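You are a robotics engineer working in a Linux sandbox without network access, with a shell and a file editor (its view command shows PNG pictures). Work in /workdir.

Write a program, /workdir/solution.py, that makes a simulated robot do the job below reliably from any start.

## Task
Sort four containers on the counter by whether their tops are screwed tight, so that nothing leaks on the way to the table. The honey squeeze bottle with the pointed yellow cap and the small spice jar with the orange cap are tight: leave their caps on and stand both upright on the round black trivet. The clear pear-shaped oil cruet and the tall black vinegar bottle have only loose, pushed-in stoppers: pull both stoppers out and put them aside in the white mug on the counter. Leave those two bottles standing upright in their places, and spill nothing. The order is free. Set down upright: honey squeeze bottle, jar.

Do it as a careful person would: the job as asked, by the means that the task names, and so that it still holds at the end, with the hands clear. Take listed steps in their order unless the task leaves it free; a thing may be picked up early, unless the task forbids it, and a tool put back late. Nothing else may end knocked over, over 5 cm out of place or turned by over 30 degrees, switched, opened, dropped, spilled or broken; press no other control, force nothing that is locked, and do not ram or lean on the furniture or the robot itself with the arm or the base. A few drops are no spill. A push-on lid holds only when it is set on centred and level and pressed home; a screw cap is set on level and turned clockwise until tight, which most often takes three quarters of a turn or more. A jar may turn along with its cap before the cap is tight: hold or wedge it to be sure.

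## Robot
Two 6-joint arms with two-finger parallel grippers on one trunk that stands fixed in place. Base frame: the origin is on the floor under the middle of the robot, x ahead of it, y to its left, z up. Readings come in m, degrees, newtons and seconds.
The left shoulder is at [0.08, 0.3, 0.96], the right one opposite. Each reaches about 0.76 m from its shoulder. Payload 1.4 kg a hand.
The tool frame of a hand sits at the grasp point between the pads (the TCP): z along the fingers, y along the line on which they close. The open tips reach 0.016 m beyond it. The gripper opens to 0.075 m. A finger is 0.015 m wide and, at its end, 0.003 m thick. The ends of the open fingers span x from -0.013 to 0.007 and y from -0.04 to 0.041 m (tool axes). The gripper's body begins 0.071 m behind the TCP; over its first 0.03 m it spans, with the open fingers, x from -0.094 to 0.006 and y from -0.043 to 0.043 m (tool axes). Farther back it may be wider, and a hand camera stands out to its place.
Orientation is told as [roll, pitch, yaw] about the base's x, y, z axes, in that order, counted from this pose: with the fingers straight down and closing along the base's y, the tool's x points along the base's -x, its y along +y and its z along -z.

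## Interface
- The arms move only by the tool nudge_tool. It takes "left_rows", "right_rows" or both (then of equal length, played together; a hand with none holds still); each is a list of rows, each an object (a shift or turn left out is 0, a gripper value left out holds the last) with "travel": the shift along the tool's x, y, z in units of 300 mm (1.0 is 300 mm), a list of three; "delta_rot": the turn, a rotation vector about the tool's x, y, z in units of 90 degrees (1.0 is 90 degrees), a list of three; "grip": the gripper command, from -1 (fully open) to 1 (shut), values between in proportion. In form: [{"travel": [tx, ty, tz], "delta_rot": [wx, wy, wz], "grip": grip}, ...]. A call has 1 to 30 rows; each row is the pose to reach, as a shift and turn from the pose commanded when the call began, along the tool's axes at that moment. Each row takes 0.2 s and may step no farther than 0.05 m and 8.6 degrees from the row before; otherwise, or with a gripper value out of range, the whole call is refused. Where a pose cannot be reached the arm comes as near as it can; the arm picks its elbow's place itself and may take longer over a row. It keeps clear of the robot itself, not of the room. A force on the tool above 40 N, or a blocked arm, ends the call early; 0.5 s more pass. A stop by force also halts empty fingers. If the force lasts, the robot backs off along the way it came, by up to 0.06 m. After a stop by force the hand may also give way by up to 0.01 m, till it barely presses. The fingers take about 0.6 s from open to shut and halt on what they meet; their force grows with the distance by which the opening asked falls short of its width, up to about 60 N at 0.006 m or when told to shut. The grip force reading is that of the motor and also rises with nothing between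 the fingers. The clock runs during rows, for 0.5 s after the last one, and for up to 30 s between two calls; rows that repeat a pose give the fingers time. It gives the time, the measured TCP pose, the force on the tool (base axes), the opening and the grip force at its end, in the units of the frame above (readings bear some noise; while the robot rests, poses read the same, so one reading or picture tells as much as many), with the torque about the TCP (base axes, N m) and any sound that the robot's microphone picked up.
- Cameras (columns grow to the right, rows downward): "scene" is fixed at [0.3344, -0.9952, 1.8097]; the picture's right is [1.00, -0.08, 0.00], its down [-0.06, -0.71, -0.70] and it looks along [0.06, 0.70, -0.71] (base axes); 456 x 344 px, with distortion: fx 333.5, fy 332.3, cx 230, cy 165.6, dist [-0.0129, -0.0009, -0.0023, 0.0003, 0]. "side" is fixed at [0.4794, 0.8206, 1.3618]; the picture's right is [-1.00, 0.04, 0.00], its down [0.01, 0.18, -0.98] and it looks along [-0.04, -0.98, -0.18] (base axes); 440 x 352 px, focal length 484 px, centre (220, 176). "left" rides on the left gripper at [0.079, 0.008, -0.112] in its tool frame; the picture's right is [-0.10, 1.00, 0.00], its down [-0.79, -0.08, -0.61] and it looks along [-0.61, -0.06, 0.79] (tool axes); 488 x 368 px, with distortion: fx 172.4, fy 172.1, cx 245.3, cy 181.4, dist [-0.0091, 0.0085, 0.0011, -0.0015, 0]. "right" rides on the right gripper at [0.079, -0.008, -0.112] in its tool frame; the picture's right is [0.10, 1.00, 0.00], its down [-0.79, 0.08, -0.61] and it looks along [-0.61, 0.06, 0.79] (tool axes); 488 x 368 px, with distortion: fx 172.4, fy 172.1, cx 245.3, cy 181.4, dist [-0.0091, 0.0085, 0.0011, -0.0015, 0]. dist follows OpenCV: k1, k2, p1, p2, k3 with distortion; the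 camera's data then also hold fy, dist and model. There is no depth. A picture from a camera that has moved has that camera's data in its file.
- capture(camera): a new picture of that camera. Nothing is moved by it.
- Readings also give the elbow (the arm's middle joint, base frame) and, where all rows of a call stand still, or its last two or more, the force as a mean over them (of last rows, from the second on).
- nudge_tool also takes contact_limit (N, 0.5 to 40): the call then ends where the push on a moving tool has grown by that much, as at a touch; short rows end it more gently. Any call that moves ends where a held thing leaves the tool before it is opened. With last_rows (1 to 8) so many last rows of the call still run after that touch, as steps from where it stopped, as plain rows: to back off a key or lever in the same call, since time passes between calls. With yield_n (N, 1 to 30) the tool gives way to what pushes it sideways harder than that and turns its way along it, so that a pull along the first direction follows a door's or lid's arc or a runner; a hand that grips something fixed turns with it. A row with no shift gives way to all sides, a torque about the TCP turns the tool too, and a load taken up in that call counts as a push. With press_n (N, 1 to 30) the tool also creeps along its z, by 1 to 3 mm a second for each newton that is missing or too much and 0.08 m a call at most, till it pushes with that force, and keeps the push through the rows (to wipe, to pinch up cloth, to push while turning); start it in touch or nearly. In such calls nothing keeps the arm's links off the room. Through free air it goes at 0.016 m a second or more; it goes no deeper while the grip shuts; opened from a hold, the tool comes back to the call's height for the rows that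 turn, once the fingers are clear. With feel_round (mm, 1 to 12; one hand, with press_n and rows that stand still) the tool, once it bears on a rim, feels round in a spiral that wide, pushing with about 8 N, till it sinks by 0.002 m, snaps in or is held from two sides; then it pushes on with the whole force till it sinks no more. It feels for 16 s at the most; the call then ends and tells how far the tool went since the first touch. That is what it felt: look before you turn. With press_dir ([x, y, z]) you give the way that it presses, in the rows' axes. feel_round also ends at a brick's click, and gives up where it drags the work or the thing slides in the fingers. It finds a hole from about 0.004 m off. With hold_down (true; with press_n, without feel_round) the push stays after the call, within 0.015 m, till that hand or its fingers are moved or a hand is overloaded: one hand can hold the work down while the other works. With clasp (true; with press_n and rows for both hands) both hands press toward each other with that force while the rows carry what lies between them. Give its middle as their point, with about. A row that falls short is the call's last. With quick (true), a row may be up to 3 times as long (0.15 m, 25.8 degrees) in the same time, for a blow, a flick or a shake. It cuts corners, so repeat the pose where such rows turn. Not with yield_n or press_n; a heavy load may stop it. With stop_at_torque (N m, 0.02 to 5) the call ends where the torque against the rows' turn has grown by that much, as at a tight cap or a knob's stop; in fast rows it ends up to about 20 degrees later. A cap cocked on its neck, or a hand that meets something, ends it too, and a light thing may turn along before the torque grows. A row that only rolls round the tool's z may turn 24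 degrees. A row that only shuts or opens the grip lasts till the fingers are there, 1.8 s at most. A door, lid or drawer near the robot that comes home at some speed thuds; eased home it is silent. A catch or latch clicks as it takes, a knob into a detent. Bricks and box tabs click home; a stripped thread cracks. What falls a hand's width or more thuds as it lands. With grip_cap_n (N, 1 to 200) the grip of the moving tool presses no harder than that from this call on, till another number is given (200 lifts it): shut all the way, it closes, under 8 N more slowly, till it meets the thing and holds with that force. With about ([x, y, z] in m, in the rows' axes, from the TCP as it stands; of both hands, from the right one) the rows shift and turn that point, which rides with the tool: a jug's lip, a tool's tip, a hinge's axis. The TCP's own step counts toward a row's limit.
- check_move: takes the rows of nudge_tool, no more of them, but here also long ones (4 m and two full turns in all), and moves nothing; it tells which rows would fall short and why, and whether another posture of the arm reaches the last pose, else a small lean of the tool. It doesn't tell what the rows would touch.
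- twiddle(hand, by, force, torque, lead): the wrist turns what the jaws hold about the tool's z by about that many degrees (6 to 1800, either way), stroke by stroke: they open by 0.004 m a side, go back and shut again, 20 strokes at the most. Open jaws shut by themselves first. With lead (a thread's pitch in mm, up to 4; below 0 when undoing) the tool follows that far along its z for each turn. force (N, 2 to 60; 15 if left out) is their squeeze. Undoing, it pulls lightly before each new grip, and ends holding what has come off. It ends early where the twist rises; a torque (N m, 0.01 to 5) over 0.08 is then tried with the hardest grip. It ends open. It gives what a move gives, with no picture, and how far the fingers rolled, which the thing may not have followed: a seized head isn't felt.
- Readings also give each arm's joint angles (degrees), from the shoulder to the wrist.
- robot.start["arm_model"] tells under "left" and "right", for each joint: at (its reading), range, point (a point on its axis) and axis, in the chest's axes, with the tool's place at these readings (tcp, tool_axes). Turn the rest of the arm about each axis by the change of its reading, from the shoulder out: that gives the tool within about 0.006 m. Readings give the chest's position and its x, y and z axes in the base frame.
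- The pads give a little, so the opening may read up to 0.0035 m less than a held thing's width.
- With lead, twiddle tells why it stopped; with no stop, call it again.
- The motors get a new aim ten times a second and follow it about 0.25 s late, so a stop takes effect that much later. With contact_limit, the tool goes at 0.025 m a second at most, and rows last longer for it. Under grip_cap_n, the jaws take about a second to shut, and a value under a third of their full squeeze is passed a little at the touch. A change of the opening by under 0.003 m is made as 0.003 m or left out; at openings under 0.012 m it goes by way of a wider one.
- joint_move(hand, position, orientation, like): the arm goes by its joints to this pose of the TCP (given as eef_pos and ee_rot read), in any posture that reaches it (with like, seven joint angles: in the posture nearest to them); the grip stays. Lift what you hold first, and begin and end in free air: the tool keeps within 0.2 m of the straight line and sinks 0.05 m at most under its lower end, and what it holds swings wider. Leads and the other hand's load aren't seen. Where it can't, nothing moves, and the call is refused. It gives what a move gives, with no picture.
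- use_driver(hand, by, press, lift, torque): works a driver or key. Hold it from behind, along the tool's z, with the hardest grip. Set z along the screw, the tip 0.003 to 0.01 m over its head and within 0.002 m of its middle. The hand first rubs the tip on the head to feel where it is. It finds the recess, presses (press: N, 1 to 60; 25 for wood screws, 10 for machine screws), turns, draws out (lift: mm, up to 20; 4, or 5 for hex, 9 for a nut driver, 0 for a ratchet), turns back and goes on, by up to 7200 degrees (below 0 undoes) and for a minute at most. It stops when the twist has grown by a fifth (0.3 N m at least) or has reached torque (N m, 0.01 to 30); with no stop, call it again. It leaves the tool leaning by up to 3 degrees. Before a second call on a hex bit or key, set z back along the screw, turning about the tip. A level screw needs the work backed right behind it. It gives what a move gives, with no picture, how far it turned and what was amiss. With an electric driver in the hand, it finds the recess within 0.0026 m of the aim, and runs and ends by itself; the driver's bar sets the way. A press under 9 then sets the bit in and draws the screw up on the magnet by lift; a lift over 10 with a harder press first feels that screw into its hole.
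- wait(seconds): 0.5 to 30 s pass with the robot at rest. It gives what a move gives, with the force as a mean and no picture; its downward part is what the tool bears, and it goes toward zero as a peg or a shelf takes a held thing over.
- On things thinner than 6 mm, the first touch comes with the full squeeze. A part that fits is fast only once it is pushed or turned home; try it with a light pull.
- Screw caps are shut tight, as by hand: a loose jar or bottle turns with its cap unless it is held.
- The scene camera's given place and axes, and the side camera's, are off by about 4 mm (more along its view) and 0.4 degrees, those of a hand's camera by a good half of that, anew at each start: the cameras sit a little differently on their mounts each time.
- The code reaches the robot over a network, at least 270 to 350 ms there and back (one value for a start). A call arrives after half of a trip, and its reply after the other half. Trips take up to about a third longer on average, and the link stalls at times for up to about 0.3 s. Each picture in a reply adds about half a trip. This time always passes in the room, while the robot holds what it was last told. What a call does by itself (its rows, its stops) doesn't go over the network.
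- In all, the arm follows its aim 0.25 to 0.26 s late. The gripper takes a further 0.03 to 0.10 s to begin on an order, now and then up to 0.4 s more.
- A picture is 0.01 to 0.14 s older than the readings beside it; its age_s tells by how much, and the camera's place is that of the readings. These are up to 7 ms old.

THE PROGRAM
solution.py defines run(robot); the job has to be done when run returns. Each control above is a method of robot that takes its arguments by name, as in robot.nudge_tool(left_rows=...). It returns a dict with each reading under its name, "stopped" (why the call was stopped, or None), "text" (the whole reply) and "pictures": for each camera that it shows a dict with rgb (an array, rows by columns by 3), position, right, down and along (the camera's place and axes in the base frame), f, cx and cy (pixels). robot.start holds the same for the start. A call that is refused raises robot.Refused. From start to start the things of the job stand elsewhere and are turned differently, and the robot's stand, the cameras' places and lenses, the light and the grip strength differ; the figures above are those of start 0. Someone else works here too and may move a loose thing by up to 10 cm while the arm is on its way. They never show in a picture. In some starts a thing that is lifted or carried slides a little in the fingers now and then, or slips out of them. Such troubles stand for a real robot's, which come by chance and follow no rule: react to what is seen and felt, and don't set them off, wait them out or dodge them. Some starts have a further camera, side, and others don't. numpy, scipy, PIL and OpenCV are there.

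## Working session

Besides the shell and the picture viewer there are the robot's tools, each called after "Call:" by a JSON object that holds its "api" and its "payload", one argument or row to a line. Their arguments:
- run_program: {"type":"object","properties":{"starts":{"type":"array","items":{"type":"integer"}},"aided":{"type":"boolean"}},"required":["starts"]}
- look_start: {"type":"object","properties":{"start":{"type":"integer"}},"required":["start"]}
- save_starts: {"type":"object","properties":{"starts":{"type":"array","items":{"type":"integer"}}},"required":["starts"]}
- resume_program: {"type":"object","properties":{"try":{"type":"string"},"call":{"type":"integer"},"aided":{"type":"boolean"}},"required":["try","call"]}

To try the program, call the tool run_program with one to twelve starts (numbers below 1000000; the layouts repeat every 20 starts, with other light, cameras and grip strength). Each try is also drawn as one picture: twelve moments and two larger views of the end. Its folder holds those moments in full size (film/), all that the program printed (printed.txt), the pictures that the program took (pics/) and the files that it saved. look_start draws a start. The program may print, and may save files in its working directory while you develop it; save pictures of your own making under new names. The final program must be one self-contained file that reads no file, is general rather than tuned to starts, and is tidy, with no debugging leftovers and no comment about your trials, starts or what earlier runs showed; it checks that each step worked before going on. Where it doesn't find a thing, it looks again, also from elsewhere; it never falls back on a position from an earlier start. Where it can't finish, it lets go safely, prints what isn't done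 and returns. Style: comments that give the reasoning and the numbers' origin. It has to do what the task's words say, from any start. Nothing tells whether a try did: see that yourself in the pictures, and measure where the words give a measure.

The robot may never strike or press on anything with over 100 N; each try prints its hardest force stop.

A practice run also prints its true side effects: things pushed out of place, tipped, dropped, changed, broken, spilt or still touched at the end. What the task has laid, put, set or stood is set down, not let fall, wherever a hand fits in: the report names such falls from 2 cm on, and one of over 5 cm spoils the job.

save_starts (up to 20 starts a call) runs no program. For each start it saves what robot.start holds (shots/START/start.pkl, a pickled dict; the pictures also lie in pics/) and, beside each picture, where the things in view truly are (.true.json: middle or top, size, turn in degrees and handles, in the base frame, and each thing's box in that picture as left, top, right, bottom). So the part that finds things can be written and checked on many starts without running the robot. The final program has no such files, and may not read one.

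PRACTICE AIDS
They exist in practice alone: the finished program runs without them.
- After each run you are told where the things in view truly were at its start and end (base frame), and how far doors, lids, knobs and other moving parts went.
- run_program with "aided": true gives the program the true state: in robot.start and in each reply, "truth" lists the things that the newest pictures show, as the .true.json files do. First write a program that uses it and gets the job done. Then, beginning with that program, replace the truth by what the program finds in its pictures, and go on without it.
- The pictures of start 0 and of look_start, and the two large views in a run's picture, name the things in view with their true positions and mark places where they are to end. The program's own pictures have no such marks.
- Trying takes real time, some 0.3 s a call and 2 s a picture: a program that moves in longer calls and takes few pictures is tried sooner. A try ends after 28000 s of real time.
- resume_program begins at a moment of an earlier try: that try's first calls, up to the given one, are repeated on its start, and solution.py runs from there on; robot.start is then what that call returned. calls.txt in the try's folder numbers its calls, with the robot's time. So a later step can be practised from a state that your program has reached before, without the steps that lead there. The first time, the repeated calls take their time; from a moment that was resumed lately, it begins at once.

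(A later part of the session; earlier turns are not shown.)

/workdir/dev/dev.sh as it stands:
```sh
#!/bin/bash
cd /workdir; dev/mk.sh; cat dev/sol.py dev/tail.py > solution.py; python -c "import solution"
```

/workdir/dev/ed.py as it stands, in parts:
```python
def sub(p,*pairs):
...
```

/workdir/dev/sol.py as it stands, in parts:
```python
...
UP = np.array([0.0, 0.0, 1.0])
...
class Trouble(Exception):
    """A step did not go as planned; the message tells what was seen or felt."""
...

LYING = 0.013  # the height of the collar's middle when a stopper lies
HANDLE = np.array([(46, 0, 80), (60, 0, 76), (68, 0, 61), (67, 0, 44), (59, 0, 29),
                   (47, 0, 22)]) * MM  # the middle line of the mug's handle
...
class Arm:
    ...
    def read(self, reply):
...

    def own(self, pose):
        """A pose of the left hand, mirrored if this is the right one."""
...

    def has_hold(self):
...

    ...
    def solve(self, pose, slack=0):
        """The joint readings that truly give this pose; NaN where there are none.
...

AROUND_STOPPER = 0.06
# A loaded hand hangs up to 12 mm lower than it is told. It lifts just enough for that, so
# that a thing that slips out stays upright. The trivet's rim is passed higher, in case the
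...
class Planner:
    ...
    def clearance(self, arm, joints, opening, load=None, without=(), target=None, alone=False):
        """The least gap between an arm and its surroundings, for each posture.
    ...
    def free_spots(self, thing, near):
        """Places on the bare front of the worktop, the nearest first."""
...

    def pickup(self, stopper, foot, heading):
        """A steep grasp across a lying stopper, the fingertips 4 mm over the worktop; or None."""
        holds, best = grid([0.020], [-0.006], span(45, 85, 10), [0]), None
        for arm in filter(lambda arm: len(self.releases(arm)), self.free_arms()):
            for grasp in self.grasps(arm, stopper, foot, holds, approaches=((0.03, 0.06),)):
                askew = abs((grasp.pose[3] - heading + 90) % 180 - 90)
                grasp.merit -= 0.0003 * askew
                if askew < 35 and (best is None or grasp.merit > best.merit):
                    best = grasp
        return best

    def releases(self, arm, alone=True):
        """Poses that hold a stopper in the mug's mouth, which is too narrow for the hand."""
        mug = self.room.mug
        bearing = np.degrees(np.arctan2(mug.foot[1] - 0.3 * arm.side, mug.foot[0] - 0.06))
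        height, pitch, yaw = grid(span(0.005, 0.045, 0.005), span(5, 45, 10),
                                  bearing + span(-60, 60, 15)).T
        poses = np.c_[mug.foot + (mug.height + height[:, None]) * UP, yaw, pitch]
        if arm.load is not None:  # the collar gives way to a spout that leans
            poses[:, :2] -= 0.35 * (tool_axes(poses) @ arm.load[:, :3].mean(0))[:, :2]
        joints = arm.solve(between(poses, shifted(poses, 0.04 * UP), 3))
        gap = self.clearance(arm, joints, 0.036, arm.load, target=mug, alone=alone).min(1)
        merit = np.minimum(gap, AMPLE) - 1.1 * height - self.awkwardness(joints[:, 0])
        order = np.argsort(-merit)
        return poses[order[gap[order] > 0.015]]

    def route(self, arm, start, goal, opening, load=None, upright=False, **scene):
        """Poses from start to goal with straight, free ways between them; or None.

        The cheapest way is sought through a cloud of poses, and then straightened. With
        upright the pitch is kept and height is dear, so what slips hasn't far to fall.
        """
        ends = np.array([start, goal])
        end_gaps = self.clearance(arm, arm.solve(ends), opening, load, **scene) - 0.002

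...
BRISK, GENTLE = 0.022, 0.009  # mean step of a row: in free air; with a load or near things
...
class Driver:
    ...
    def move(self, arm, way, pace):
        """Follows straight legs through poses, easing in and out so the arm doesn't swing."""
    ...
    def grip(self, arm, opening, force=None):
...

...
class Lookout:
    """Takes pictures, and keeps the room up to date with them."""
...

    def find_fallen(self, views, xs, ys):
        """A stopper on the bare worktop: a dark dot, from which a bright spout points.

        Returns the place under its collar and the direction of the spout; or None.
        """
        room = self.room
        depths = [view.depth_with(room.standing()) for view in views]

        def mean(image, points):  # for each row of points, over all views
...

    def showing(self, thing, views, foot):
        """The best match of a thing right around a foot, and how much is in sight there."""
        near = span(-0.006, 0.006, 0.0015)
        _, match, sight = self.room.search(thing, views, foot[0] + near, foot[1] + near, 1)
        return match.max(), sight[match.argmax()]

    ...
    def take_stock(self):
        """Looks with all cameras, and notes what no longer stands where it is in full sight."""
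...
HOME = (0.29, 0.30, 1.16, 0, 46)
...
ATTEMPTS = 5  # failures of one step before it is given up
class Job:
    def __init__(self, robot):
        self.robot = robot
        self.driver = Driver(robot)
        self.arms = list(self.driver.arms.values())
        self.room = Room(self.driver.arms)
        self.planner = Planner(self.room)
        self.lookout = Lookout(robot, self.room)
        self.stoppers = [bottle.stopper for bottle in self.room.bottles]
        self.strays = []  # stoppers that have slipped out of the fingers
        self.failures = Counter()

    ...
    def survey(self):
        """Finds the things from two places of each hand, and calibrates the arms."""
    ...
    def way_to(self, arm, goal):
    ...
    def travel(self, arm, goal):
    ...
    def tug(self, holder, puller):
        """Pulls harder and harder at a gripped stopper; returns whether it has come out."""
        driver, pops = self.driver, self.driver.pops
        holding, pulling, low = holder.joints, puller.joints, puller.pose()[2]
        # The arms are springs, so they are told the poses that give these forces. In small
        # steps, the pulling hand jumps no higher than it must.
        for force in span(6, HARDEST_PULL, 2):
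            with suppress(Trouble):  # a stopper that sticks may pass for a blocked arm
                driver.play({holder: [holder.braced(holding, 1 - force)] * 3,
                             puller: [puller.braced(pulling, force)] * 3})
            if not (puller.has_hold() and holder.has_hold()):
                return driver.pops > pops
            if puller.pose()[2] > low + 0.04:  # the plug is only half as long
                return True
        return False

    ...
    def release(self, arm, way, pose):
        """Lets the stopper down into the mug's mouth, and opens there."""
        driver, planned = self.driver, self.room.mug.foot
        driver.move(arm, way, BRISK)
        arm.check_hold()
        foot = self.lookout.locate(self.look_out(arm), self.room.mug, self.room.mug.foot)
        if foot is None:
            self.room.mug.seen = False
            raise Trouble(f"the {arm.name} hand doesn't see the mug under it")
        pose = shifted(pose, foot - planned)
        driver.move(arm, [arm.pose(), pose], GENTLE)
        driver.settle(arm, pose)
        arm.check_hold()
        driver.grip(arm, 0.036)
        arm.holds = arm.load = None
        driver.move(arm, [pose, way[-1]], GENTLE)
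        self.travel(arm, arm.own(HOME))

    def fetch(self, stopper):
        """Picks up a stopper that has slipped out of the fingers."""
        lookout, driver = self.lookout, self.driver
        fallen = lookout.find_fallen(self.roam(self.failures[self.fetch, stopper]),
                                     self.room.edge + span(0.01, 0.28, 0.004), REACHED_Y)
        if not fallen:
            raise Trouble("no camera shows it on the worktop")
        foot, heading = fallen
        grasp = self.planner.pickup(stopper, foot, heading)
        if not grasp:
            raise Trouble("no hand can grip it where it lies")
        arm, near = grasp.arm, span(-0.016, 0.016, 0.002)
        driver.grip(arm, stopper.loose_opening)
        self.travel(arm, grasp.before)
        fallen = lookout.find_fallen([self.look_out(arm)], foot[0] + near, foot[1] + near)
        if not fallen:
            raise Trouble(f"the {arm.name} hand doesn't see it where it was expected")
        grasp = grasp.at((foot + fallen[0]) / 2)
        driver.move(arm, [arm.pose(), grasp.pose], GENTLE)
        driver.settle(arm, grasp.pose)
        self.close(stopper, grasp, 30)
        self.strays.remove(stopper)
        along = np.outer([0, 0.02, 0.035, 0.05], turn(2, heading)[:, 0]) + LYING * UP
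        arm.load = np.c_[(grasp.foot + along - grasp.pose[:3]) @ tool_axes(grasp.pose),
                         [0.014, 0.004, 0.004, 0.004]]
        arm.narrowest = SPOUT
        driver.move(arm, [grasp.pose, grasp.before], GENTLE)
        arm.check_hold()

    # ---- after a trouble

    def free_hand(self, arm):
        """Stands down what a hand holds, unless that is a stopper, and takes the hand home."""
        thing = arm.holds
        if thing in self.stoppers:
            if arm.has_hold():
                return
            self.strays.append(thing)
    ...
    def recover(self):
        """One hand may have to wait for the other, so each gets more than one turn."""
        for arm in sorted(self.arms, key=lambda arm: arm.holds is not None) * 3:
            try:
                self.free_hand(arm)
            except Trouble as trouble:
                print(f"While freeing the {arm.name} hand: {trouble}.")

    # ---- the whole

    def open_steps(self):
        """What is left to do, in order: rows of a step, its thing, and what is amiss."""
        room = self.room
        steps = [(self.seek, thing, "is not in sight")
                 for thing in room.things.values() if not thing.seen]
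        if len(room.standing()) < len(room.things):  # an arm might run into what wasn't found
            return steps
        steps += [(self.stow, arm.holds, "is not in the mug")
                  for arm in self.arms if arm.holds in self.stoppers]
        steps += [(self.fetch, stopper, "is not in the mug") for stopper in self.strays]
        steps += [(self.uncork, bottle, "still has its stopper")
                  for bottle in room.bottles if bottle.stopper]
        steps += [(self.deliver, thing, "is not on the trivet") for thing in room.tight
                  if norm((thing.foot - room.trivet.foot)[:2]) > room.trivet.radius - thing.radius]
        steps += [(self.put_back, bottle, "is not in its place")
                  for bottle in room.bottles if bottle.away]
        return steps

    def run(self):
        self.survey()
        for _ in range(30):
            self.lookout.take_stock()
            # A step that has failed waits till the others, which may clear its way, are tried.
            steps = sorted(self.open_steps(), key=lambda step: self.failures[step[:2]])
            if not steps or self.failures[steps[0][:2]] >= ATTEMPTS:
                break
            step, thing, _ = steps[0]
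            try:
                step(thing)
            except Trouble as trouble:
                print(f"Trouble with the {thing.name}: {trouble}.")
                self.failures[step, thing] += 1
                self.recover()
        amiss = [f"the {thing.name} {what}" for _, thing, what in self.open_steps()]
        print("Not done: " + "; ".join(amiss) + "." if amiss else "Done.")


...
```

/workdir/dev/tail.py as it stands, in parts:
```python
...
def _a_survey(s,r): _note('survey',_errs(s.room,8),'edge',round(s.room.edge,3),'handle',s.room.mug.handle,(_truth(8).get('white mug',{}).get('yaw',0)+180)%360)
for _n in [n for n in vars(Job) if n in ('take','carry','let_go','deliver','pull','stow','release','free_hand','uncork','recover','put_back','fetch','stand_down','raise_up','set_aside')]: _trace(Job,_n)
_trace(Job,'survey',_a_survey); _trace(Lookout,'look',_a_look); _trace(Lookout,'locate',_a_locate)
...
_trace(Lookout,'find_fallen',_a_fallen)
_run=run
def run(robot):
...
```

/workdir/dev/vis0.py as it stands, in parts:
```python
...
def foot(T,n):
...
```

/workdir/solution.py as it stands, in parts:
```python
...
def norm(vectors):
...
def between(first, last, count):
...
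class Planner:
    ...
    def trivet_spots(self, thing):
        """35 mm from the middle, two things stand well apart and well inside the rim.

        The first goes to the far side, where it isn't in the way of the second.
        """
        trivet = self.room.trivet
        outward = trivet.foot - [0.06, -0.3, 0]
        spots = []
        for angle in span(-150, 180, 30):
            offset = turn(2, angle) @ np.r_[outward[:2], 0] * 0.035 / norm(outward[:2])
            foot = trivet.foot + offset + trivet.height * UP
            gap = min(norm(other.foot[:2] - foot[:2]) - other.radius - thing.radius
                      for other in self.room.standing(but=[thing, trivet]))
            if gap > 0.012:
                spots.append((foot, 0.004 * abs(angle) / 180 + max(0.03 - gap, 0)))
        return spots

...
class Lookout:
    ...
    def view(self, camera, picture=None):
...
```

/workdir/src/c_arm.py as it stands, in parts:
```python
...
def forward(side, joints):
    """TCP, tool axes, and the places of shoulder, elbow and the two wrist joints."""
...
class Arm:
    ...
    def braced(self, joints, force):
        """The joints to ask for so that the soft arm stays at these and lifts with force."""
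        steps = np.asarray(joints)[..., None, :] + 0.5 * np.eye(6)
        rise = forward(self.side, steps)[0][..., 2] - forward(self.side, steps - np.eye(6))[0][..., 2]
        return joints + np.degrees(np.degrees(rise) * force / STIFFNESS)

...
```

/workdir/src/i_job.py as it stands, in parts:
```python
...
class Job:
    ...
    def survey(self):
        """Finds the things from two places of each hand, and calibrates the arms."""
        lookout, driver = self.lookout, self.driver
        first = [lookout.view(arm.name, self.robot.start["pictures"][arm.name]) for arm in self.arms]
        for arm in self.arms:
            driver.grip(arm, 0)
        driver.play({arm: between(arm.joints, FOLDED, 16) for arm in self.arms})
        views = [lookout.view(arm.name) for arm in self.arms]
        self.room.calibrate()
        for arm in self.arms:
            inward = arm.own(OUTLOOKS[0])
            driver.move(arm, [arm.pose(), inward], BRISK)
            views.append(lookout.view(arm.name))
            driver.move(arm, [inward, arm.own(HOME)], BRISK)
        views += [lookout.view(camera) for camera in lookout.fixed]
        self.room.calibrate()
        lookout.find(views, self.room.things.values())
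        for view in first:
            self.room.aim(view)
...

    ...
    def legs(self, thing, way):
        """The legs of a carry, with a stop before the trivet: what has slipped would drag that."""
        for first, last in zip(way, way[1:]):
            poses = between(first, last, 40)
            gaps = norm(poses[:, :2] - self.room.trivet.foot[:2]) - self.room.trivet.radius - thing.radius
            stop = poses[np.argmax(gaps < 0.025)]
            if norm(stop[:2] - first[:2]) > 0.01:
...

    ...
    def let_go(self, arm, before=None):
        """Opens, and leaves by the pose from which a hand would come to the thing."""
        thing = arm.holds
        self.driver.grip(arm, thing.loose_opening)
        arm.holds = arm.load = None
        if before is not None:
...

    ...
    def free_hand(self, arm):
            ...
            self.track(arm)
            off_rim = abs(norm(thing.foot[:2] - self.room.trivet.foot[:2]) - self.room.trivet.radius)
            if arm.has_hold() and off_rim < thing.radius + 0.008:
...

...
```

```bash
cd /workdir; for s in 0 1 2 3 5 6; do echo "== $s"; grep -E "fallen|PRINT|fetch" runs/020_start$s/trace.txt | cut -c1-260; done; cat dev/t11.py; cat dev/rp.py
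```

```text
== 0
PRINT Trouble with the vinegar bottle: the vinegar bottle's stopper has slipped in the fingers.
[64] fetch vinegar bottle's stopper
   fallen[74] 6 0.289 (array([ 0.49 , -0.228,  0.93 ]), np.float64(230.0), 0.04) [([0.491, -0.231, 0.957], -165.0, 0)]
   fallen[79] 1 0.136 None [([0.491, -0.231, 0.957], -165.0, 0)]
PRINT Trouble with the vinegar bottle's stopper: the right hand doesn't see it where it was expected.
PRINT Trouble with the oil cruet: the oil cruet's stopper has slipped in the fingers.
[129] fetch oil cruet's stopper
   fallen[139] 6 0.203 (array([ 0.488, -0.229,  0.93 ]), np.float64(230.0), 0.05) [([0.5, -0.205, 0.938], 148.0, 107), ([0.491, -0.231, 0.957], -167.0, 0)]
   fallen[144] 1 0.115 None [([0.5, -0.205, 0.938], 148.0, 107), ([0.491, -0.231, 0.957], -167.0, 0)]
PRINT Trouble with the oil cruet's stopper: the right hand doesn't see it where it was expected.
[149] fetch vinegar bottle's stopper
   fallen[159] 6 0.201 (array([ 0.49 , -0.232,  0.93 ]), np.float64(250.0), 0.04) [([0.5, -0.205, 0.938], 148.0, 107), ([0.491, -0.231, 0.957], -167.0, 0)]
PRINT Trouble with the vinegar bottle's stopper: no hand can grip it where it lies.
[163] fetch oil cruet's stopper
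   fallen[173] 6 0.224 (array([ 0.49 , -0.232,  0.93 ]), np.float64(60.0), 0.05) [([0.5, -0.205, 0.938], 148.0, 107), ([0.491, -0.231, 0.957], -167.0, 0)]
PRINT Trouble with the oil cruet's stopper: no hand can grip it where it lies.
[177] fetch vinegar bottle's stopper
   fallen[187] 6 0.234 (array([ 0.492, -0.228,  0.93 ]), np.float64(50.0), 0.06) [([0.5, -0.205, 0.938], 148.0, 107), ([0.491, -0.231, 0.957], -167.0, 0)]
   fallen[192] 1 0.125 None [([0.5, -0.205, 0.938], 148.0, 107), ([0.491, -0.231, 0.957], -167.0, 0)]
PRINT Trouble with the vinegar bottle's stopper: the right hand doesn't see it where it was expected.
[197] fetch oil cruet's stopper
   fallen[207] 6 0.224 (array([ 0.491, -0.229,  0.93 ]), np.float64(160.0), 0.07) [([0.5, -0.205, 0.938], 148.0, 107), ([0.491, -0.231, 0.957], -167.0, 0)]
   fallen[212] 1 0.133 None [([0.5, -0.205, 0.938], 148.0, 107), ([0.491, -0.231, 0.957], -167.0, 0)]
PRINT Trouble with the oil cruet's stopper: the right hand doesn't see it where it was expected.
[217] fetch vinegar bottle's stopper
   fallen[227] 6 0.213 (array([ 0.488, -0.229,  0.93 ]), np.float64(50.0), 0.06) [([0.5, -0.205, 0.938], 148.0, 107), ([0.491, -0.231, 0.957], -167.0, 0)]
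   fallen[232] 1 0.164 None [([0.5, -0.205, 0.938], 148.0, 107), ([0.491, -0.231, 0.957], -167.0, 0)]
PRINT Trouble with the vinegar bottle's stopper: the right hand doesn't see it where it was expected.
[237] fetch oil cruet's stopper
   fallen[247] 6 0.222 (array([ 0.49 , -0.229,  0.93 ]), np.float64(230.0), 0.06) [([0.5, -0.205, 0.938], 148.0, 107), ([0.491, -0.231, 0.957], -167.0, 0)]
   fallen[252] 1 0.134 None [([0.5, -0.205, 0.938], 148.0, 107), ([0.491, -0.231, 0.957], -167.0, 0)]
PRINT Trouble with the oil cruet's stopper: the right hand doesn't see it where it was expected.
[257] fetch vinegar bottle's stopper
   fallen[267] 6 0.218 (array([ 0.49 , -0.232,  0.93 ]), np.float64(250.0), 0.03) [([0.5, -0.205, 0.938], 148.0, 107), ([0.491, -0.231, 0.957], -167.0, 0)]
PRINT Trouble with the vinegar bottle's stopper: no hand can grip it where it lies.
[271] fetch oil cruet's stopper
   fallen[281] 6 0.218 (array([ 0.491, -0.232,  0.93 ]), np.float64(160.0), 0.03) [([0.5, -0.205, 0.938], 148.0, 107), ([0.491, -0.231, 0.957], -167.0, 0)]
   fallen[286] 1 0.139 None [([0.5, -0.205, 0.938], 148.0, 107), ([0.491, -0.231, 0.957], -167.0, 0)]
PRINT Trouble with the oil cruet's stopper: the right hand doesn't see it where it was expected.
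PRINT Not done: the vinegar bottle's stopper is not in the mug; the oil cruet's stopper is not in the mug.
== 1
PRINT Trouble with the vinegar bottle's stopper: the vinegar bottle's stopper has slipped in the fingers.
[69] fetch vinegar bottle's stopper
   fallen[79] 6 0.164 None []
PRINT Trouble with the vinegar bottle's stopper: no camera shows it on the worktop.
PRINT Trouble with the oil cruet's stopper: the oil cruet's stopper has slipped in the fingers.
[152] fetch oil cruet's stopper
   fallen[162] 6 0.19 (array([ 0.567, -0.106,  0.93 ]), np.float64(210.0), 0.41) [([0.545, -0.12, 0.938], 62.0, 107)]
   fallen[167] 1 0.118 None [([0.545, -0.12, 0.938], 62.0, 107)]
PRINT Trouble with the oil cruet's stopper: the right hand doesn't see it where it was expected.
[172] fetch vinegar bottle's stopper
   fallen[182] 6 0.158 None [([0.545, -0.12, 0.938], 62.0, 107)]
PRINT Trouble with the vinegar bottle's stopper: no camera shows it on the worktop.
[186] fetch oil cruet's stopper
   fallen[196] 6 0.16 None [([0.545, -0.12, 0.938], 62.0, 107)]
PRINT Trouble with the oil cruet's stopper: no camera shows it on the worktop.
[200] fetch vinegar bottle's stopper
   fallen[210] 6 0.187 (array([ 0.717, -0.627,  0.93 ]), np.float64(270.0), 0.01) [([0.545, -0.12, 0.938], 62.0, 107)]
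PRINT Trouble with the vinegar bottle's stopper: no hand can grip it where it lies.
[214] fetch oil cruet's stopper
   fallen[224] 6 0.187 (array([ 0.568, -0.106,  0.93 ]), np.float64(210.0), 0.33) [([0.545, -0.12, 0.938], 62.0, 107)]
   fallen[229] 1 0.127 None [([0.545, -0.12, 0.938], 62.0, 107)]
PRINT Trouble with the oil cruet's stopper: the right hand doesn't see it where it was expected.
[234] fetch vinegar bottle's stopper
   fallen[244] 6 0.202 (array([ 0.566, -0.106,  0.93 ]), np.float64(210.0), 0.44) [([0.545, -0.12, 0.938], 62.0, 107)]
   fallen[249] 1 0.111 None [([0.545, -0.12, 0.938], 62.0, 107)]
PRINT Trouble with the vinegar bottle's stopper: the right hand doesn't see it where it was expected.
[254] fetch oil cruet's stopper
   fallen[264] 6 0.199 (array([ 0.568, -0.107,  0.93 ]), np.float64(210.0), 0.35) [([0.545, -0.12, 0.938], 62.0, 107)]
   fallen[269] 1 0.049 None [([0.545, -0.12, 0.938], 62.0, 107)]
PRINT Trouble with the oil cruet's stopper: the right hand doesn't see it where it was expected.
[274] fetch vinegar bottle's stopper
   fallen[284] 6 0.158 None [([0.545, -0.12, 0.938], 62.0, 107)]
PRINT Trouble with the vinegar bottle's stopper: no camera shows it on the worktop.
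[288] fetch oil cruet's stopper
   fallen[298] 6 0.155 None [([0.545, -0.12, 0.938], 62.0, 107)]
PRINT Trouble with the oil cruet's stopper: no camera shows it on the worktop.
PRINT Not done: the vinegar bottle's stopper is not in the mug; the oil cruet's stopper is not in the mug.
== 2
PRINT Trouble with the vinegar bottle's stopper: the vinegar bottle's stopper has slipped in the fingers.
[90] fetch vinegar bottle's stopper
   fallen[100] 6 0.183 (array([ 0.553, -0.532,  0.93 ]), np.float64(340.0), 0.04) []
   fallen[105] 1 0.133 None []
PRINT Trouble with the vinegar bottle's stopper: the right hand doesn't see it where it was expected.
PRINT Trouble with the oil cruet: the oil cruet's stopper has slipped in the fingers.
[164] fetch oil cruet's stopper
   fallen[174] 6 0.198 (array([ 0.543, -0.531,  0.93 ]), np.float64(270.0), 0.06) []
   fallen[179] 1 0.124 None []
PRINT Trouble with the oil cruet's stopper: the right hand doesn't see it where it was expected.
[214] fetch vinegar bottle's stopper
   fallen[224] 6 0.21 (array([ 0.537, -0.537,  0.93 ]), np.float64(270.0), 0.16) []
   fallen[229] 1 0.12 None []
PRINT Trouble with the vinegar bottle's stopper: the right hand doesn't see it where it was expected.
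[234] fetch oil cruet's stopper
   fallen[244] 6 0.191 (array([ 0.544, -0.535,  0.93 ]), np.float64(210.0), 0.09) []
   fallen[249] 1 0.089 None []
PRINT Trouble with the oil cruet's stopper: the right hand doesn't see it where it was expected.
[254] fetch vinegar bottle's stopper
   fallen[264] 6 0.192 (array([ 0.535, -0.529,  0.93 ]), np.float64(280.0), 0.02) []
   fallen[269] 1 0.128 None []
PRINT Trouble with the vinegar bottle's stopper: the right hand doesn't see it where it was expected.
[274] fetch oil cruet's stopper
   fallen[284] 6 0.177 None []
PRINT Trouble with the oil cruet's stopper: no camera shows it on the worktop.
[288] fetch vinegar bottle's stopper
   fallen[298] 6 0.191 (array([ 0.549, -0.531,  0.93 ]), np.float64(340.0), 0.08) []
   fallen[303] 1 0.161 None []
PRINT Trouble with the vinegar bottle's stopper: the right hand doesn't see it where it was expected.
[308] fetch oil cruet's stopper
   fallen[318] 6 0.188 (array([ 0.549, -0.531,  0.93 ]), np.float64(260.0), 0.08) []
   fallen[323] 1 0.103 None []
PRINT Trouble with the oil cruet's stopper: the right hand doesn't see it where it was expected.
[328] fetch vinegar bottle's stopper
   fallen[338] 6 0.193 (array([ 0.544, -0.533,  0.93 ]), np.float64(210.0), 0.08) []
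   fallen[343] 1 0.072 None []
PRINT Trouble with the vinegar bottle's stopper: the right hand doesn't see it where it was expected.
[348] fetch oil cruet's stopper
   fallen[358] 6 0.21 (array([ 0.55 , -0.535,  0.93 ]), np.float64(200.0), 0.09) []
   fallen[363] 1 0.12 None []
PRINT Trouble with the oil cruet's stopper: the right hand doesn't see it where it was expected.
PRINT Not done: the vinegar bottle's stopper is not in the mug; the oil cruet's stopper is not in the mug.
== 3
PRINT Trouble with the vinegar bottle: the vinegar bottle's stopper has slipped in the fingers.
[67] fetch vinegar bottle's stopper
   fallen[77] 6 0.325 (array([ 0.52 , -0.015,  0.93 ]), np.float64(320.0), 0.04) [([0.533, -0.014, 0.941], -100.0, 104)]
PRINT Trouble with the vinegar bottle's stopper: no hand can grip it where it lies.
PRINT Trouble with the oil cruet: the oil cruet's stopper has slipped in the fingers.
[132] fetch oil cruet's stopper
   fallen[142] 6 0.337 (array([ 0.521, -0.016,  0.93 ]), np.float64(310.0), 0.04) [([0.533, -0.014, 0.941], -100.0, 104)]
PRINT Trouble with the oil cruet's stopper: no hand can grip it where it lies.
PRINT Trouble with the oil cruet: stopped in row 11 (left hand): the held thing left the tool; the commanded pose is now the measured one.
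[185] fetch vinegar bottle's stopper
   fallen[195] 6 0.29 (array([ 0.522, -0.015,  0.93 ]), np.float64(350.0), 0.04) [([0.533, -0.014, 0.941], -100.0, 104)]
PRINT Trouble with the vinegar bottle's stopper: no hand can grip it where it lies.
[199] fetch oil cruet's stopper
   fallen[209] 6 0.287 (array([ 0.523, -0.014,  0.93 ]), np.float64(350.0), 0.04) [([0.533, -0.014, 0.941], -100.0, 104)]
PRINT Trouble with the oil cruet's stopper: no hand can grip it where it lies.
PRINT Trouble with the oil cruet: stopped in row 5 (left hand): the held thing left the tool; the commanded pose is now the measured one.
[241] fetch vinegar bottle's stopper
   fallen[251] 6 0.376 (array([ 0.523, -0.014,  0.93 ]), np.float64(310.0), 0.01) [([0.533, -0.014, 0.941], -100.0, 104)]
PRINT Trouble with the vinegar bottle's stopper: no hand can grip it where it lies.
[255] fetch oil cruet's stopper
   fallen[265] 6 0.365 (array([ 0.523, -0.015,  0.93 ]), np.float64(270.0), 0.02) [([0.533, -0.014, 0.941], -100.0, 104)]
   fallen[271] 1 0.181 (array([ 0.514, -0.004,  0.93 ]), np.float64(0.0), 0.21) [([0.533, -0.014, 0.941], -100.0, 104)]
PRINT Trouble with the oil cruet's stopper: the fingers close to 16 mm on the oil cruet's stopper, not to 26 mm.
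[315] fetch vinegar bottle's stopper
   fallen[325] 6 0.326 (array([0.528, 0.01 , 0.93 ]), np.float64(350.0), 0.04) [([0.538, 0.007, 0.941], -17.0, 104)]
PRINT Trouble with the vinegar bottle's stopper: no hand can grip it where it lies.
[329] fetch oil cruet's stopper
   fallen[339] 6 0.359 (array([0.529, 0.011, 0.93 ]), np.float64(350.0), 0.07) [([0.538, 0.007, 0.941], -17.0, 104)]
PRINT Trouble with the oil cruet's stopper: no hand can grip it where it lies.
[343] fetch vinegar bottle's stopper
   fallen[353] 6 0.203 (array([0.521, 0.006, 0.93 ]), np.float64(180.0), 0.0) [([0.538, 0.007, 0.941], -17.0, 104)]
PRINT Trouble with the vinegar bottle's stopper: no hand can grip it where it lies.
[357] fetch oil cruet's stopper
   fallen[367] 6 0.195 (array([0.524, 0.007, 0.93 ]), np.float64(280.0), 0.01) [([0.538, 0.007, 0.941], -17.0, 104)]
   fallen[372] 1 0.113 None [([0.538, 0.007, 0.941], -17.0, 104)]
PRINT Trouble with the oil cruet's stopper: the right hand doesn't see it where it was expected.
PRINT Not done: the vinegar bottle's stopper is not in the mug; the oil cruet's stopper is not in the mug.
== 5
PRINT Trouble with the vinegar bottle's stopper: the vinegar bottle's stopper has slipped in the fingers.
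[65] fetch vinegar bottle's stopper
   fallen[75] 6 0.283 (array([0.546, 0.04 , 0.93 ]), np.float64(240.0), 0.04) [([0.554, 0.037, 0.957], -5.0, 0)]
PRINT Trouble with the vinegar bottle's stopper: no hand can grip it where it lies.
PRINT Trouble with the oil cruet: the oil cruet's stopper has slipped in the fingers.
[134] fetch oil cruet's stopper
   fallen[144] 6 0.267 (array([0.549, 0.039, 0.93 ]), np.float64(150.0), 0.02) [([0.502, 0.108, 0.938], -99.0, 107), ([0.554, 0.037, 0.957], -5.0, 0)]
PRINT Trouble with the oil cruet's stopper: no hand can grip it where it lies.
[181] fetch vinegar bottle's stopper
   fallen[191] 6 0.244 (array([0.554, 0.036, 0.93 ]), np.float64(30.0), 0.11) [([0.502, 0.108, 0.938], -102.0, 107), ([0.554, 0.037, 0.957], -5.0, 0)]
PRINT Trouble with the vinegar bottle's stopper: no hand can grip it where it lies.
[195] fetch oil cruet's stopper
   fallen[205] 6 0.223 (array([0.554, 0.036, 0.93 ]), np.float64(30.0), 0.09) [([0.502, 0.108, 0.938], -102.0, 107), ([0.554, 0.037, 0.957], -5.0, 0)]
PRINT Trouble with the oil cruet's stopper: no hand can grip it where it lies.
[209] fetch vinegar bottle's stopper
   fallen[219] 6 0.281 (array([0.551, 0.039, 0.93 ]), np.float64(40.0), 0.11) [([0.502, 0.108, 0.938], -102.0, 107), ([0.554, 0.037, 0.957], -5.0, 0)]
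PRINT Trouble with the vinegar bottle's stopper: no hand can grip it where it lies.
[223] fetch oil cruet's stopper
   fallen[233] 6 0.251 (array([0.551, 0.039, 0.93 ]), np.float64(40.0), 0.1) [([0.502, 0.108, 0.938], -102.0, 107), ([0.554, 0.037, 0.957], -5.0, 0)]
PRINT Trouble with the oil cruet's stopper: no hand can grip it where it lies.
[237] fetch vinegar bottle's stopper
   fallen[247] 6 0.27 (array([0.549, 0.039, 0.93 ]), np.float64(150.0), 0.02) [([0.502, 0.108, 0.938], -102.0, 107), ([0.554, 0.037, 0.957], -5.0, 0)]
PRINT Trouble with the vinegar bottle's stopper: no hand can grip it where it lies.
[251] fetch oil cruet's stopper
   fallen[261] 6 0.27 (array([0.55 , 0.038, 0.93 ]), np.float64(240.0), -0.0) [([0.502, 0.108, 0.938], -102.0, 107), ([0.554, 0.037, 0.957], -5.0, 0)]
PRINT Trouble with the oil cruet's stopper: no hand can grip it where it lies.
[265] fetch vinegar bottle's stopper
   fallen[275] 6 0.239 (array([0.552, 0.038, 0.93 ]), np.float64(20.0), 0.18) [([0.502, 0.108, 0.938], -102.0, 107), ([0.554, 0.037, 0.957], -5.0, 0)]
PRINT Trouble with the vinegar bottle's stopper: no hand can grip it where it lies.
[279] fetch oil cruet's stopper
   fallen[289] 6 0.248 (array([0.552, 0.037, 0.93 ]), np.float64(30.0), 0.04) [([0.502, 0.108, 0.938], -102.0, 107), ([0.554, 0.037, 0.957], -5.0, 0)]
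PRINT Trouble with the oil cruet's stopper: no hand can grip it where it lies.
PRINT Not done: the vinegar bottle's stopper is not in the mug; the oil cruet's stopper is not in the mug.
== 6
PRINT Trouble with the vinegar bottle: the vinegar bottle's stopper has slipped in the fingers.
[61] fetch vinegar bottle's stopper
   fallen[71] 6 0.103 None []
PRINT Trouble with the vinegar bottle's stopper: no camera shows it on the worktop.
PRINT Trouble with the oil cruet: the oil cruet's stopper has slipped in the fingers.
[124] fetch oil cruet's stopper
   fallen[134] 6 0.243 (array([ 0.48 , -0.042,  0.93 ]), np.float64(50.0), 0.22) [([0.494, -0.039, 0.96], 8.0, 0)]
PRINT Trouble with the oil cruet's stopper: no hand can grip it where it lies.
[138] fetch vinegar bottle's stopper
   fallen[148] 6 0.176 None [([0.494, -0.039, 0.96], 8.0, 0)]
PRINT Trouble with the vinegar bottle's stopper: no camera shows it on the worktop.
[152] fetch oil cruet's stopper
   fallen[162] 6 0.168 None [([0.494, -0.039, 0.96], 8.0, 0)]
PRINT Trouble with the oil cruet's stopper: no camera shows it on the worktop.
[166] fetch vinegar bottle's stopper
   fallen[176] 6 0.203 (array([ 0.484, -0.043,  0.93 ]), np.float64(60.0), 0.32) [([0.494, -0.039, 0.96], 8.0, 0)]
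PRINT Trouble with the vinegar bottle's stopper: no hand can grip it where it lies.
[180] fetch oil cruet's stopper
   fallen[190] 6 0.223 (array([ 0.484, -0.043,  0.93 ]), np.float64(60.0), 0.29) [([0.494, -0.039, 0.96], 8.0, 0)]
PRINT Trouble with the oil cruet's stopper: no hand can grip it where it lies.
[194] fetch vinegar bottle's stopper
   fallen[204] 6 0.205 (array([ 0.48, -0.04,  0.93]), np.float64(210.0), 0.07) [([0.494, -0.039, 0.96], 8.0, 0)]
PRINT Trouble with the vinegar bottle's stopper: no hand can grip it where it lies.
[208] fetch oil cruet's stopper
   fallen[218] 6 0.238 (array([ 0.481, -0.042,  0.93 ]), np.float64(50.0), 0.21) [([0.494, -0.039, 0.96], 8.0, 0)]
PRINT Trouble with the oil cruet's stopper: no hand can grip it where it lies.
[222] fetch vinegar bottle's stopper
   fallen[232] 6 0.132 None [([0.494, -0.039, 0.96], 8.0, 0)]
PRINT Trouble with the vinegar bottle's stopper: no camera shows it on the worktop.
[236] fetch oil cruet's stopper
   fallen[246] 6 0.19 (array([ 0.486, -0.049,  0.93 ]), np.float64(270.0), 0.03) [([0.494, -0.039, 0.96], 8.0, 0)]
PRINT Trouble with the oil cruet's stopper: no hand can grip it where it lies.
PRINT Not done: the vinegar bottle's stopper is not in the mug; the oil cruet's stopper is not in the mug.
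"""find_fallen on the last full look of logged tries."""
import os; os.environ['OMP_NUM_THREADS']=os.environ['OPENBLAS_NUM_THREADS']='1'
import sys,glob; sys.path.insert(0,'dev')
from rp import *
import sol as S
from sol import *
def one(f):
    R=Replay(f); j=S.Job(R); room=j.room; L=R.L
    for a in j.arms: a.solve=(lambda s: lambda pose,slack=0: s(pose,30))(a.solve)
    j.driver.move=lambda arm,way,pace: j.driver.nudge({})
    j.survey()
    i=max(i for i in range(3,len(L)) if [l[1].get('camera') for l in L[i-3:i+1]]==['left','right','scene','side'])
    for a in j.arms: a.read([l for l in L[:i] if l[0]=='nudge_tool'][-1][2])
    V=[j.lookout.view(c,p) for l in L[i-3:i+1] for c,p in l[2]['pictures'].items()]; R.i=i
    for n,th in room.things.items():
        t=R.truth(NAME[n])
        if t and norm(np.array(t['centre'][:2])-th.foot[:2])>0.025: room.put(th,np.r_[t['centre'][:2],room.support(th,np.array(t['centre'][:2]))])
    room.sight(V,room.standing(),0.008); out=f[5:16]
    for W in (V,V[:3]):
        r=j.lookout.find_fallen(W,room.edge+span(0.01,0.30,0.004),span(-0.65,0.5,0.004))
        out+=f' | {j.lookout.dot:.2f} {r[0][:2]-[room.edge,0]} h{r[1]} {j.lookout.ridge.max():.2f}'
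    return out+f' edge {room.edge:.3f}'
if __name__=='__main__':
    from multiprocessing import Pool
    F=sorted(sum([glob.glob(f'runs/{a}/log.pkl') for a in sys.argv[1:]],[]))
    for l in Pool(2).imap(one,F): print(l,flush=True)
"""Replays a logged try offline with the module that made it (or one that makes the same calls)."""
import sys,pickle,importlib; sys.path.insert(0,'dev')
import numpy as np
np.set_printoptions(precision=3,suppress=True,linewidth=190)
NAME=dict(mug='white mug',jar='turmeric jar',honey='honey bottle',vinegar='balsamic vinegar bottle',trivet='trivet',cruet='olive oil cruet')
class End(Exception): pass
class Replay:
    class Refused(Exception): pass
    def __init__(s,f): s.L=pickle.load(open(f,'rb')); s.start=s.L[0][2]; s.i=0
    def __getattr__(s,k):
        def g(**kw):
            s.i+=1
            if s.i>=len(s.L) or s.L[s.i][0]!=k: raise End(s.i)
            return s.L[s.i][2]
        return g
    def truth(s,name,n=4):
        for _,_,r in s.L[s.i:max(s.i-n,0):-1]:
            for t in r.get('truth') or []:
                if t['name']==name and 'centre' in t: return t
```

```bash
cd /workdir; sed -i 's/^_DROP=1/_DROP=0/' dev/tail.py; ls runs | tr '\n' ' '; echo; grep -E "PRINT Trouble|left the tool" runs/01[2-9]_*/trace.txt | cut -c1-220
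```

```text
003_start0 004_start0 005_start0 006_start0 007_start0 008_start0 009_start0 010_start0 011_start11 011_start13 011_start17 011_start2 011_start3 011_start5 012_start0 012_start4 013_start1 013_start2 013_start3 013_start5 013_start6 013_start7 013_start8 013_start9 014_start10 014_start11 014_start12 014_start13 014_start14 014_start15 014_start16 014_start17 014_start18 014_start19 014_start7 014_start8 015_start7 015_start8 016_start10 016_start11 016_start12 016_start13 016_start14 016_start15 016_start16 016_start17 016_start19 016_start9 017_start13 017_start15 017_start17 017_start19 017_start20 017_start21 017_start22 017_start23 018_start11 018_start12 018_start17 018_start18 018_start23 018_start24 018_start25 018_start26 019_start27 019_start28 019_start29 019_start30 019_start31 019_start32 019_start33 019_start34 020_start0 020_start1 020_start2 020_start3 020_start5 020_start6 
runs/013_start8/trace.txt:  !! 84 ['stopped in row 1 (left hand): the held thing left the tool; the commanded pose is now the measured one']
runs/013_start8/trace.txt:PRINT Not done: stopped in row 1 (left hand): the held thing left the tool; the commanded pose is now the measured one
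runs/016_start15/trace.txt:PRINT Trouble with the vinegar bottle's stopper: the right hand has no free way to the mug.
runs/016_start15/trace.txt:PRINT Trouble with the oil cruet: the right hand has no free way.
runs/016_start15/trace.txt:PRINT Trouble with the honey bottle: the right hand has no free way.
runs/016_start15/trace.txt:PRINT Trouble with the spice jar: no hand can bring the spice jar to where it is to go.
runs/016_start15/trace.txt:PRINT Trouble with the vinegar bottle's stopper: the right hand has no free way to the mug.
runs/016_start15/trace.txt:PRINT Trouble with the oil cruet: the right hand has no free way.
runs/016_start15/trace.txt:PRINT Trouble with the honey bottle: the right hand has no free way.
runs/016_start15/trace.txt:PRINT Trouble with the spice jar: no hand can bring the spice jar to where it is to go.
runs/016_start15/trace.txt:PRINT Trouble with the vinegar bottle's stopper: the right hand has no free way to the mug.
runs/016_start15/trace.txt:PRINT Trouble with the oil cruet: the right hand has no free way.
runs/016_start15/trace.txt:PRINT Trouble with the honey bottle: the right hand has no free way.
runs/016_start15/trace.txt:PRINT Trouble with the spice jar: no hand can bring the spice jar to where it is to go.
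runs/016_start15/trace.txt:PRINT Trouble with the vinegar bottle's stopper: the right hand has no free way to the mug.
runs/016_start15/trace.txt:PRINT Trouble with the oil cruet: the right hand has no free way.
runs/016_start15/trace.txt:PRINT Trouble with the honey bottle: the right hand has no free way.
runs/016_start15/trace.txt:PRINT Trouble with the spice jar: no hand can bring the spice jar to where it is to go.
runs/016_start15/trace.txt:PRINT Trouble with the vinegar bottle's stopper: the right hand has no free way to the mug.
runs/016_start15/trace.txt:PRINT Trouble with the oil cruet: the right hand has no free way.
runs/016_start15/trace.txt:PRINT Trouble with the honey bottle: the right hand has no free way.
runs/016_start15/trace.txt:PRINT Trouble with the spice jar: no hand can bring the spice jar to where it is to go.
runs/016_start16/trace.txt:  !! 143 ['stopped in row 5 (right hand): the held thing left the tool; the commanded pose is now the measured one']
runs/016_start16/trace.txt:PRINT Trouble with the honey bottle: stopped in row 5 (right hand): the held thing left the tool; the commanded pose is now the measured one.
runs/016_start19/trace.txt:PRINT Trouble with the oil cruet's stopper: the right hand has no free way to the mug.
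runs/016_start19/trace.txt:PRINT Trouble with the honey bottle: the right hand has no free way.
runs/016_start19/trace.txt:PRINT Trouble with the spice jar: the right hand has no free way.
runs/016_start19/trace.txt:PRINT Trouble with the oil cruet's stopper: the right hand has no free way to the mug.
runs/016_start19/trace.txt:PRINT Trouble with the honey bottle: the right hand has no free way.
runs/016_start19/trace.txt:PRINT Trouble with the spice jar: the right hand has no free way.
runs/016_start19/trace.txt:PRINT Trouble with the oil cruet's stopper: the right hand has no free way to the mug.
runs/016_start19/trace.txt:PRINT Trouble with the honey bottle: the right hand has no free way.
runs/016_start19/trace.txt:PRINT Trouble with the spice jar: the right hand has no free way.
runs/016_start19/trace.txt:PRINT Trouble with the oil cruet's stopper: the right hand has no free way to the mug.
runs/016_start19/trace.txt:PRINT Trouble with the honey bottle: the right hand has no free way.
runs/016_start19/trace.txt:PRINT Trouble with the spice jar: the right hand has no free way.
runs/016_start19/trace.txt:PRINT Trouble with the oil cruet's stopper: the right hand has no free way to the mug.
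runs/016_start19/trace.txt:PRINT Trouble with the honey bottle: the right hand has no free way.
runs/016_start19/trace.txt:PRINT Trouble with the spice jar: the right hand has no free way.
runs/017_start23/trace.txt:PRINT Trouble with the spice jar: the trivet stands elsewhere now.
runs/018_start12/trace.txt:  !! 79 ['stopped in row 9 (left hand): the held thing left the tool; the commanded pose is now the measured one']
runs/018_start12/trace.txt:PRINT Trouble with the oil cruet: stopped in row 9 (left hand): the held thing left the tool; the commanded pose is now the measured one.
runs/018_start23/trace.txt:PRINT Trouble with the honey bottle: the spice jar stands elsewhere now.
runs/018_start24/trace.txt:PRINT Trouble with the vinegar bottle: the oil cruet stands elsewhere now.
runs/018_start24/trace.txt:PRINT Trouble with the oil cruet: stopped in row 4 (right hand): the arm was blocked; the commanded pose is now the measured one.
runs/018_start24/trace.txt:PRINT Trouble with the honey bottle: the mug stands elsewhere now.
runs/018_start26/trace.txt:  !! 161 ['stopped in row 13 (right hand): the held thing left the tool; the commanded pose is now the measured one']
runs/018_start26/trace.txt:PRINT Trouble with the spice jar: stopped in row 13 (right hand): the held thing left the tool; the commanded pose is now the measured one.
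runs/019_start27/trace.txt:PRINT Trouble with the honey bottle: the oil cruet stands elsewhere now.
runs/019_start30/trace.txt:PRINT Trouble with the vinegar bottle: the oil cruet stands elsewhere now.
runs/019_start30/trace.txt:PRINT Trouble with the oil cruet: the left hand has no free way.
runs/019_start30/trace.txt:PRINT Trouble with the oil cruet: the left hand has no free way.
runs/019_start32/trace.txt:PRINT Trouble with the vinegar bottle: the spice jar stands elsewhere now.
runs/019_start32/trace.txt:PRINT Trouble with the spice jar: the left hand has no free way.
runs/019_start32/trace.txt:PRINT Trouble with the spice jar: the left hand has no free way.
runs/019_start34/trace.txt:PRINT Trouble with the oil cruet: the mug stands elsewhere now.
runs/019_start34/trace.txt:PRINT Trouble with the mug: the left hand has no free way.
runs/019_start34/trace.txt:PRINT Trouble with the mug: the left hand has no free way.
```

```bash
cd /workdir; cat dev/ed.py; mkdir -p dev/old; cp -r src dev/old/src_fetch; cat > /tmp/e.py <<'EOF'
import sys; sys.path.insert(0,'dev')
from ed import *
import re
def drop(path, start, end):
    s=open(path).read(); i=s.index(start); j=s.index(end,i); open(path,'w').write(s[:i]+s[j:])
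def rep(path, old, new):
    s=open(path).read(); assert s.count(old)==1,(path,old,s.count(old)); open(path,'w').write(s.replace(old,new))
drop('src/h_look.py','    def find_fallen(','    def showing(')
drop('src/f_plan.py','    def pickup(','    def releases(')
drop('src/i_job.py','    def fetch(','    # ---- after a trouble')
rep('src/b_things.py',"LYING = 0.013  # the height of the collar's middle when a stopper lies\n","")
rep('src/f_plan.py','''    def route(self, arm, start''','''    def layings(self, arm):
        """Steep poses that hold a stopper a centimetre over a bare spot of the worktop."""
        spots = self.free_spots(arm.holds, arm.pose()[:3])
        bearing = np.degrees(np.arctan2(spots[:, 1] - 0.3 * arm.side, spots[:, 0] - 0.06))
        poses = np.c_[spots + 0.025 * UP, bearing, np.full(len(spots), 60)]
        return poses[self.clearance(arm, arm.solve(poses), 0.036, arm.load) > 0.010]

    def route(self, arm, start''')
rep('src/i_job.py',"# the plug is only half as long","# more than twice the collar's height")
rep('src/i_job.py','''        driver.grip(arm, 0.036)
        arm.holds = arm.load = None
        driver.move(arm, [pose, way[-1]], GENTLE)
        self.travel(arm, arm.own(HOME))
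''','''        driver.grip(arm, BESIDE_COLLAR)
        driver.move(arm, [pose, way[-1]], GENTLE)
        driver.grip(arm, 0)
        if arm.has_hold():
            raise Trouble(f"the {arm.holds.name} hasn't left the fingers")
        arm.holds = arm.load = None
        self.travel(arm, arm.own(HOME))
''')
rep('src/i_job.py','''    # ---- the whole
''','''    def lay_aside(self, arm):
        """Lays down a stopper that can't be brought to the mug."""
        for pose in self.planner.layings(arm)[:12]:
            way = self.way_to(arm, pose)
            if way is not None:
                self.driver.move(arm, way, GENTLE)
                self.driver.grip(arm, BESIDE_COLLAR)
                self.strays.append(arm.holds)
                arm.holds = arm.load = None
                return self.travel(arm, arm.own(HOME))

    # ---- the whole
''')
rep('src/i_job.py','''        steps += [(self.fetch, stopper, "is not in the mug") for stopper in self.strays]
''','')
s=open('src/i_job.py').read(); i=s.index('    def run(self):')
s=s[:i]+'''    def work(self):
        """Does step after step, each planned from a new look, till none is left to try."""
        for _ in range(30):
            self.lookout.take_stock()
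            # A step that has failed waits till the others, which may clear its way, are tried.
            steps = sorted(self.open_steps(), key=lambda step: self.failures[step[:2]])
            if not steps or self.failures[steps[0][:2]] >= ATTEMPTS:
                break
            step, thing, _ = steps[0]
            try:
                step(thing)
            except Trouble as trouble:
                print(f"Trouble with the {thing.name}: {trouble}.")
                self.failures[step, thing] += 1
                self.recover()

    def run(self):
        try:
            self.survey()
            self.work()
            for arm in self.arms:
                if arm.holds in self.stoppers:
                    self.lay_aside(arm)
        except Trouble as trouble:
            print(f"Stopped: {trouble}.")
        amiss = [f"the {thing.name} {what}" for _, thing, what in self.open_steps()]
        amiss += [f"the {stopper.name} has not been put into the mug" for stopper in self.strays]
        print("Not done: " + "; ".join(amiss) + "." if amiss else "Done.")


def run(robot):
    Job(robot).run()
'''
s=s.replace("self.strays = []  # stoppers that have slipped out of the fingers","self.strays = []  # stoppers that have left the fingers elsewhere than over the mug")
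open('src/i_job.py','w').write(s)
s=open('src/f_plan.py').read()
s=s.replace("AROUND_STOPPER = 0.06\n","AROUND_STOPPER, BESIDE_COLLAR = 0.06, 0.036  # openings: to come at a stopper; to let it go\n").replace("0.036, arm.load","BESIDE_COLLAR, arm.load")
open('src/f_plan.py','w').write(s)
s=open('dev/tail.py').read()
i=s.index('_DROP=0'); j=s.index('_run=run')
s=s[:i]+'''_NOSIDE=0; _NOMUG=0
if _NOSIDE:
    _li=Lookout.__init__
    def _init(s,*a): _li(s,*a); s.fixed=['scene']
    Lookout.__init__=_init
if _NOMUG: Job.way_to_mug=lambda s,arm: None
'''+s[j:]
s=s.replace("'fetch',","'lay_aside',")
open('dev/tail.py','w').write(s)
EOF
python /tmp/e.py; dev/mk.sh; python -m pyflakes dev/sol.py 2>&1 | head; awk 'length>100{print FILENAME": "FNR": "length}' src/*.py
```

```text
def sub(p,*pairs):
    s=open(p).read()
    for a,b in zip(pairs[::2],pairs[1::2]):
        assert s.count(a)==1,(p,a,s.count(a)); s=s.replace(a,b)
    open(p,'w').write(s)
def cut(p,a,b,new):
    s=open(p).read(); i=s.index(a); j=s.index(b,i); open(p,'w').write(s[:i]+new+s[j:])
python3.13: No module named pyflakes
src/c_arm.py: 158: 102
src/i_job.py: 30: 101
src/i_job.py: 135: 106
src/i_job.py: 317: 101
```

```bash
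cd /workdir; cat > /tmp/e.py <<'EOF'
import sys; sys.path.insert(0,'dev')
from ed import *
sub('src/c_arm.py','''        rise = forward(self.side, steps)[0][..., 2] - forward(self.side, steps - np.eye(6))[0][..., 2]
''','''        rise = (forward(self.side, steps)[0] - forward(self.side, steps - np.eye(6))[0])[..., 2]
''')
sub('src/i_job.py','''        first = [lookout.view(arm.name, self.robot.start["pictures"][arm.name]) for arm in self.arms]
''','''        pictures = self.robot.start["pictures"]
        first = [lookout.view(arm.name, pictures[arm.name]) for arm in self.arms]
''','''        for first, last in zip(way, way[1:]):
            poses = between(first, last, 40)
            gaps = norm(poses[:, :2] - self.room.trivet.foot[:2]) - self.room.trivet.radius - thing.radius
''','''        trivet = self.room.trivet
        for first, last in zip(way, way[1:]):
            poses = between(first, last, 40)
            gaps = norm(poses[:, :2] - trivet.foot[:2]) - trivet.radius - thing.radius
''','''        thing = arm.holds
        if thing in self.stoppers:
''','''        thing, trivet = arm.holds, self.room.trivet
        if thing in self.stoppers:
''','''abs(norm(thing.foot[:2] - self.room.trivet.foot[:2]) - self.room.trivet.radius)''','''abs(norm(thing.foot[:2] - trivet.foot[:2]) - trivet.radius)''')
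EOF
python /tmp/e.py; sed -i 's/^_NOSIDE=0/_NOSIDE=1/' dev/tail.py; dev/dev.sh; python -c "import solution"; rm -rf __pycache__; grep -c . solution.py
```

```text
1759
```

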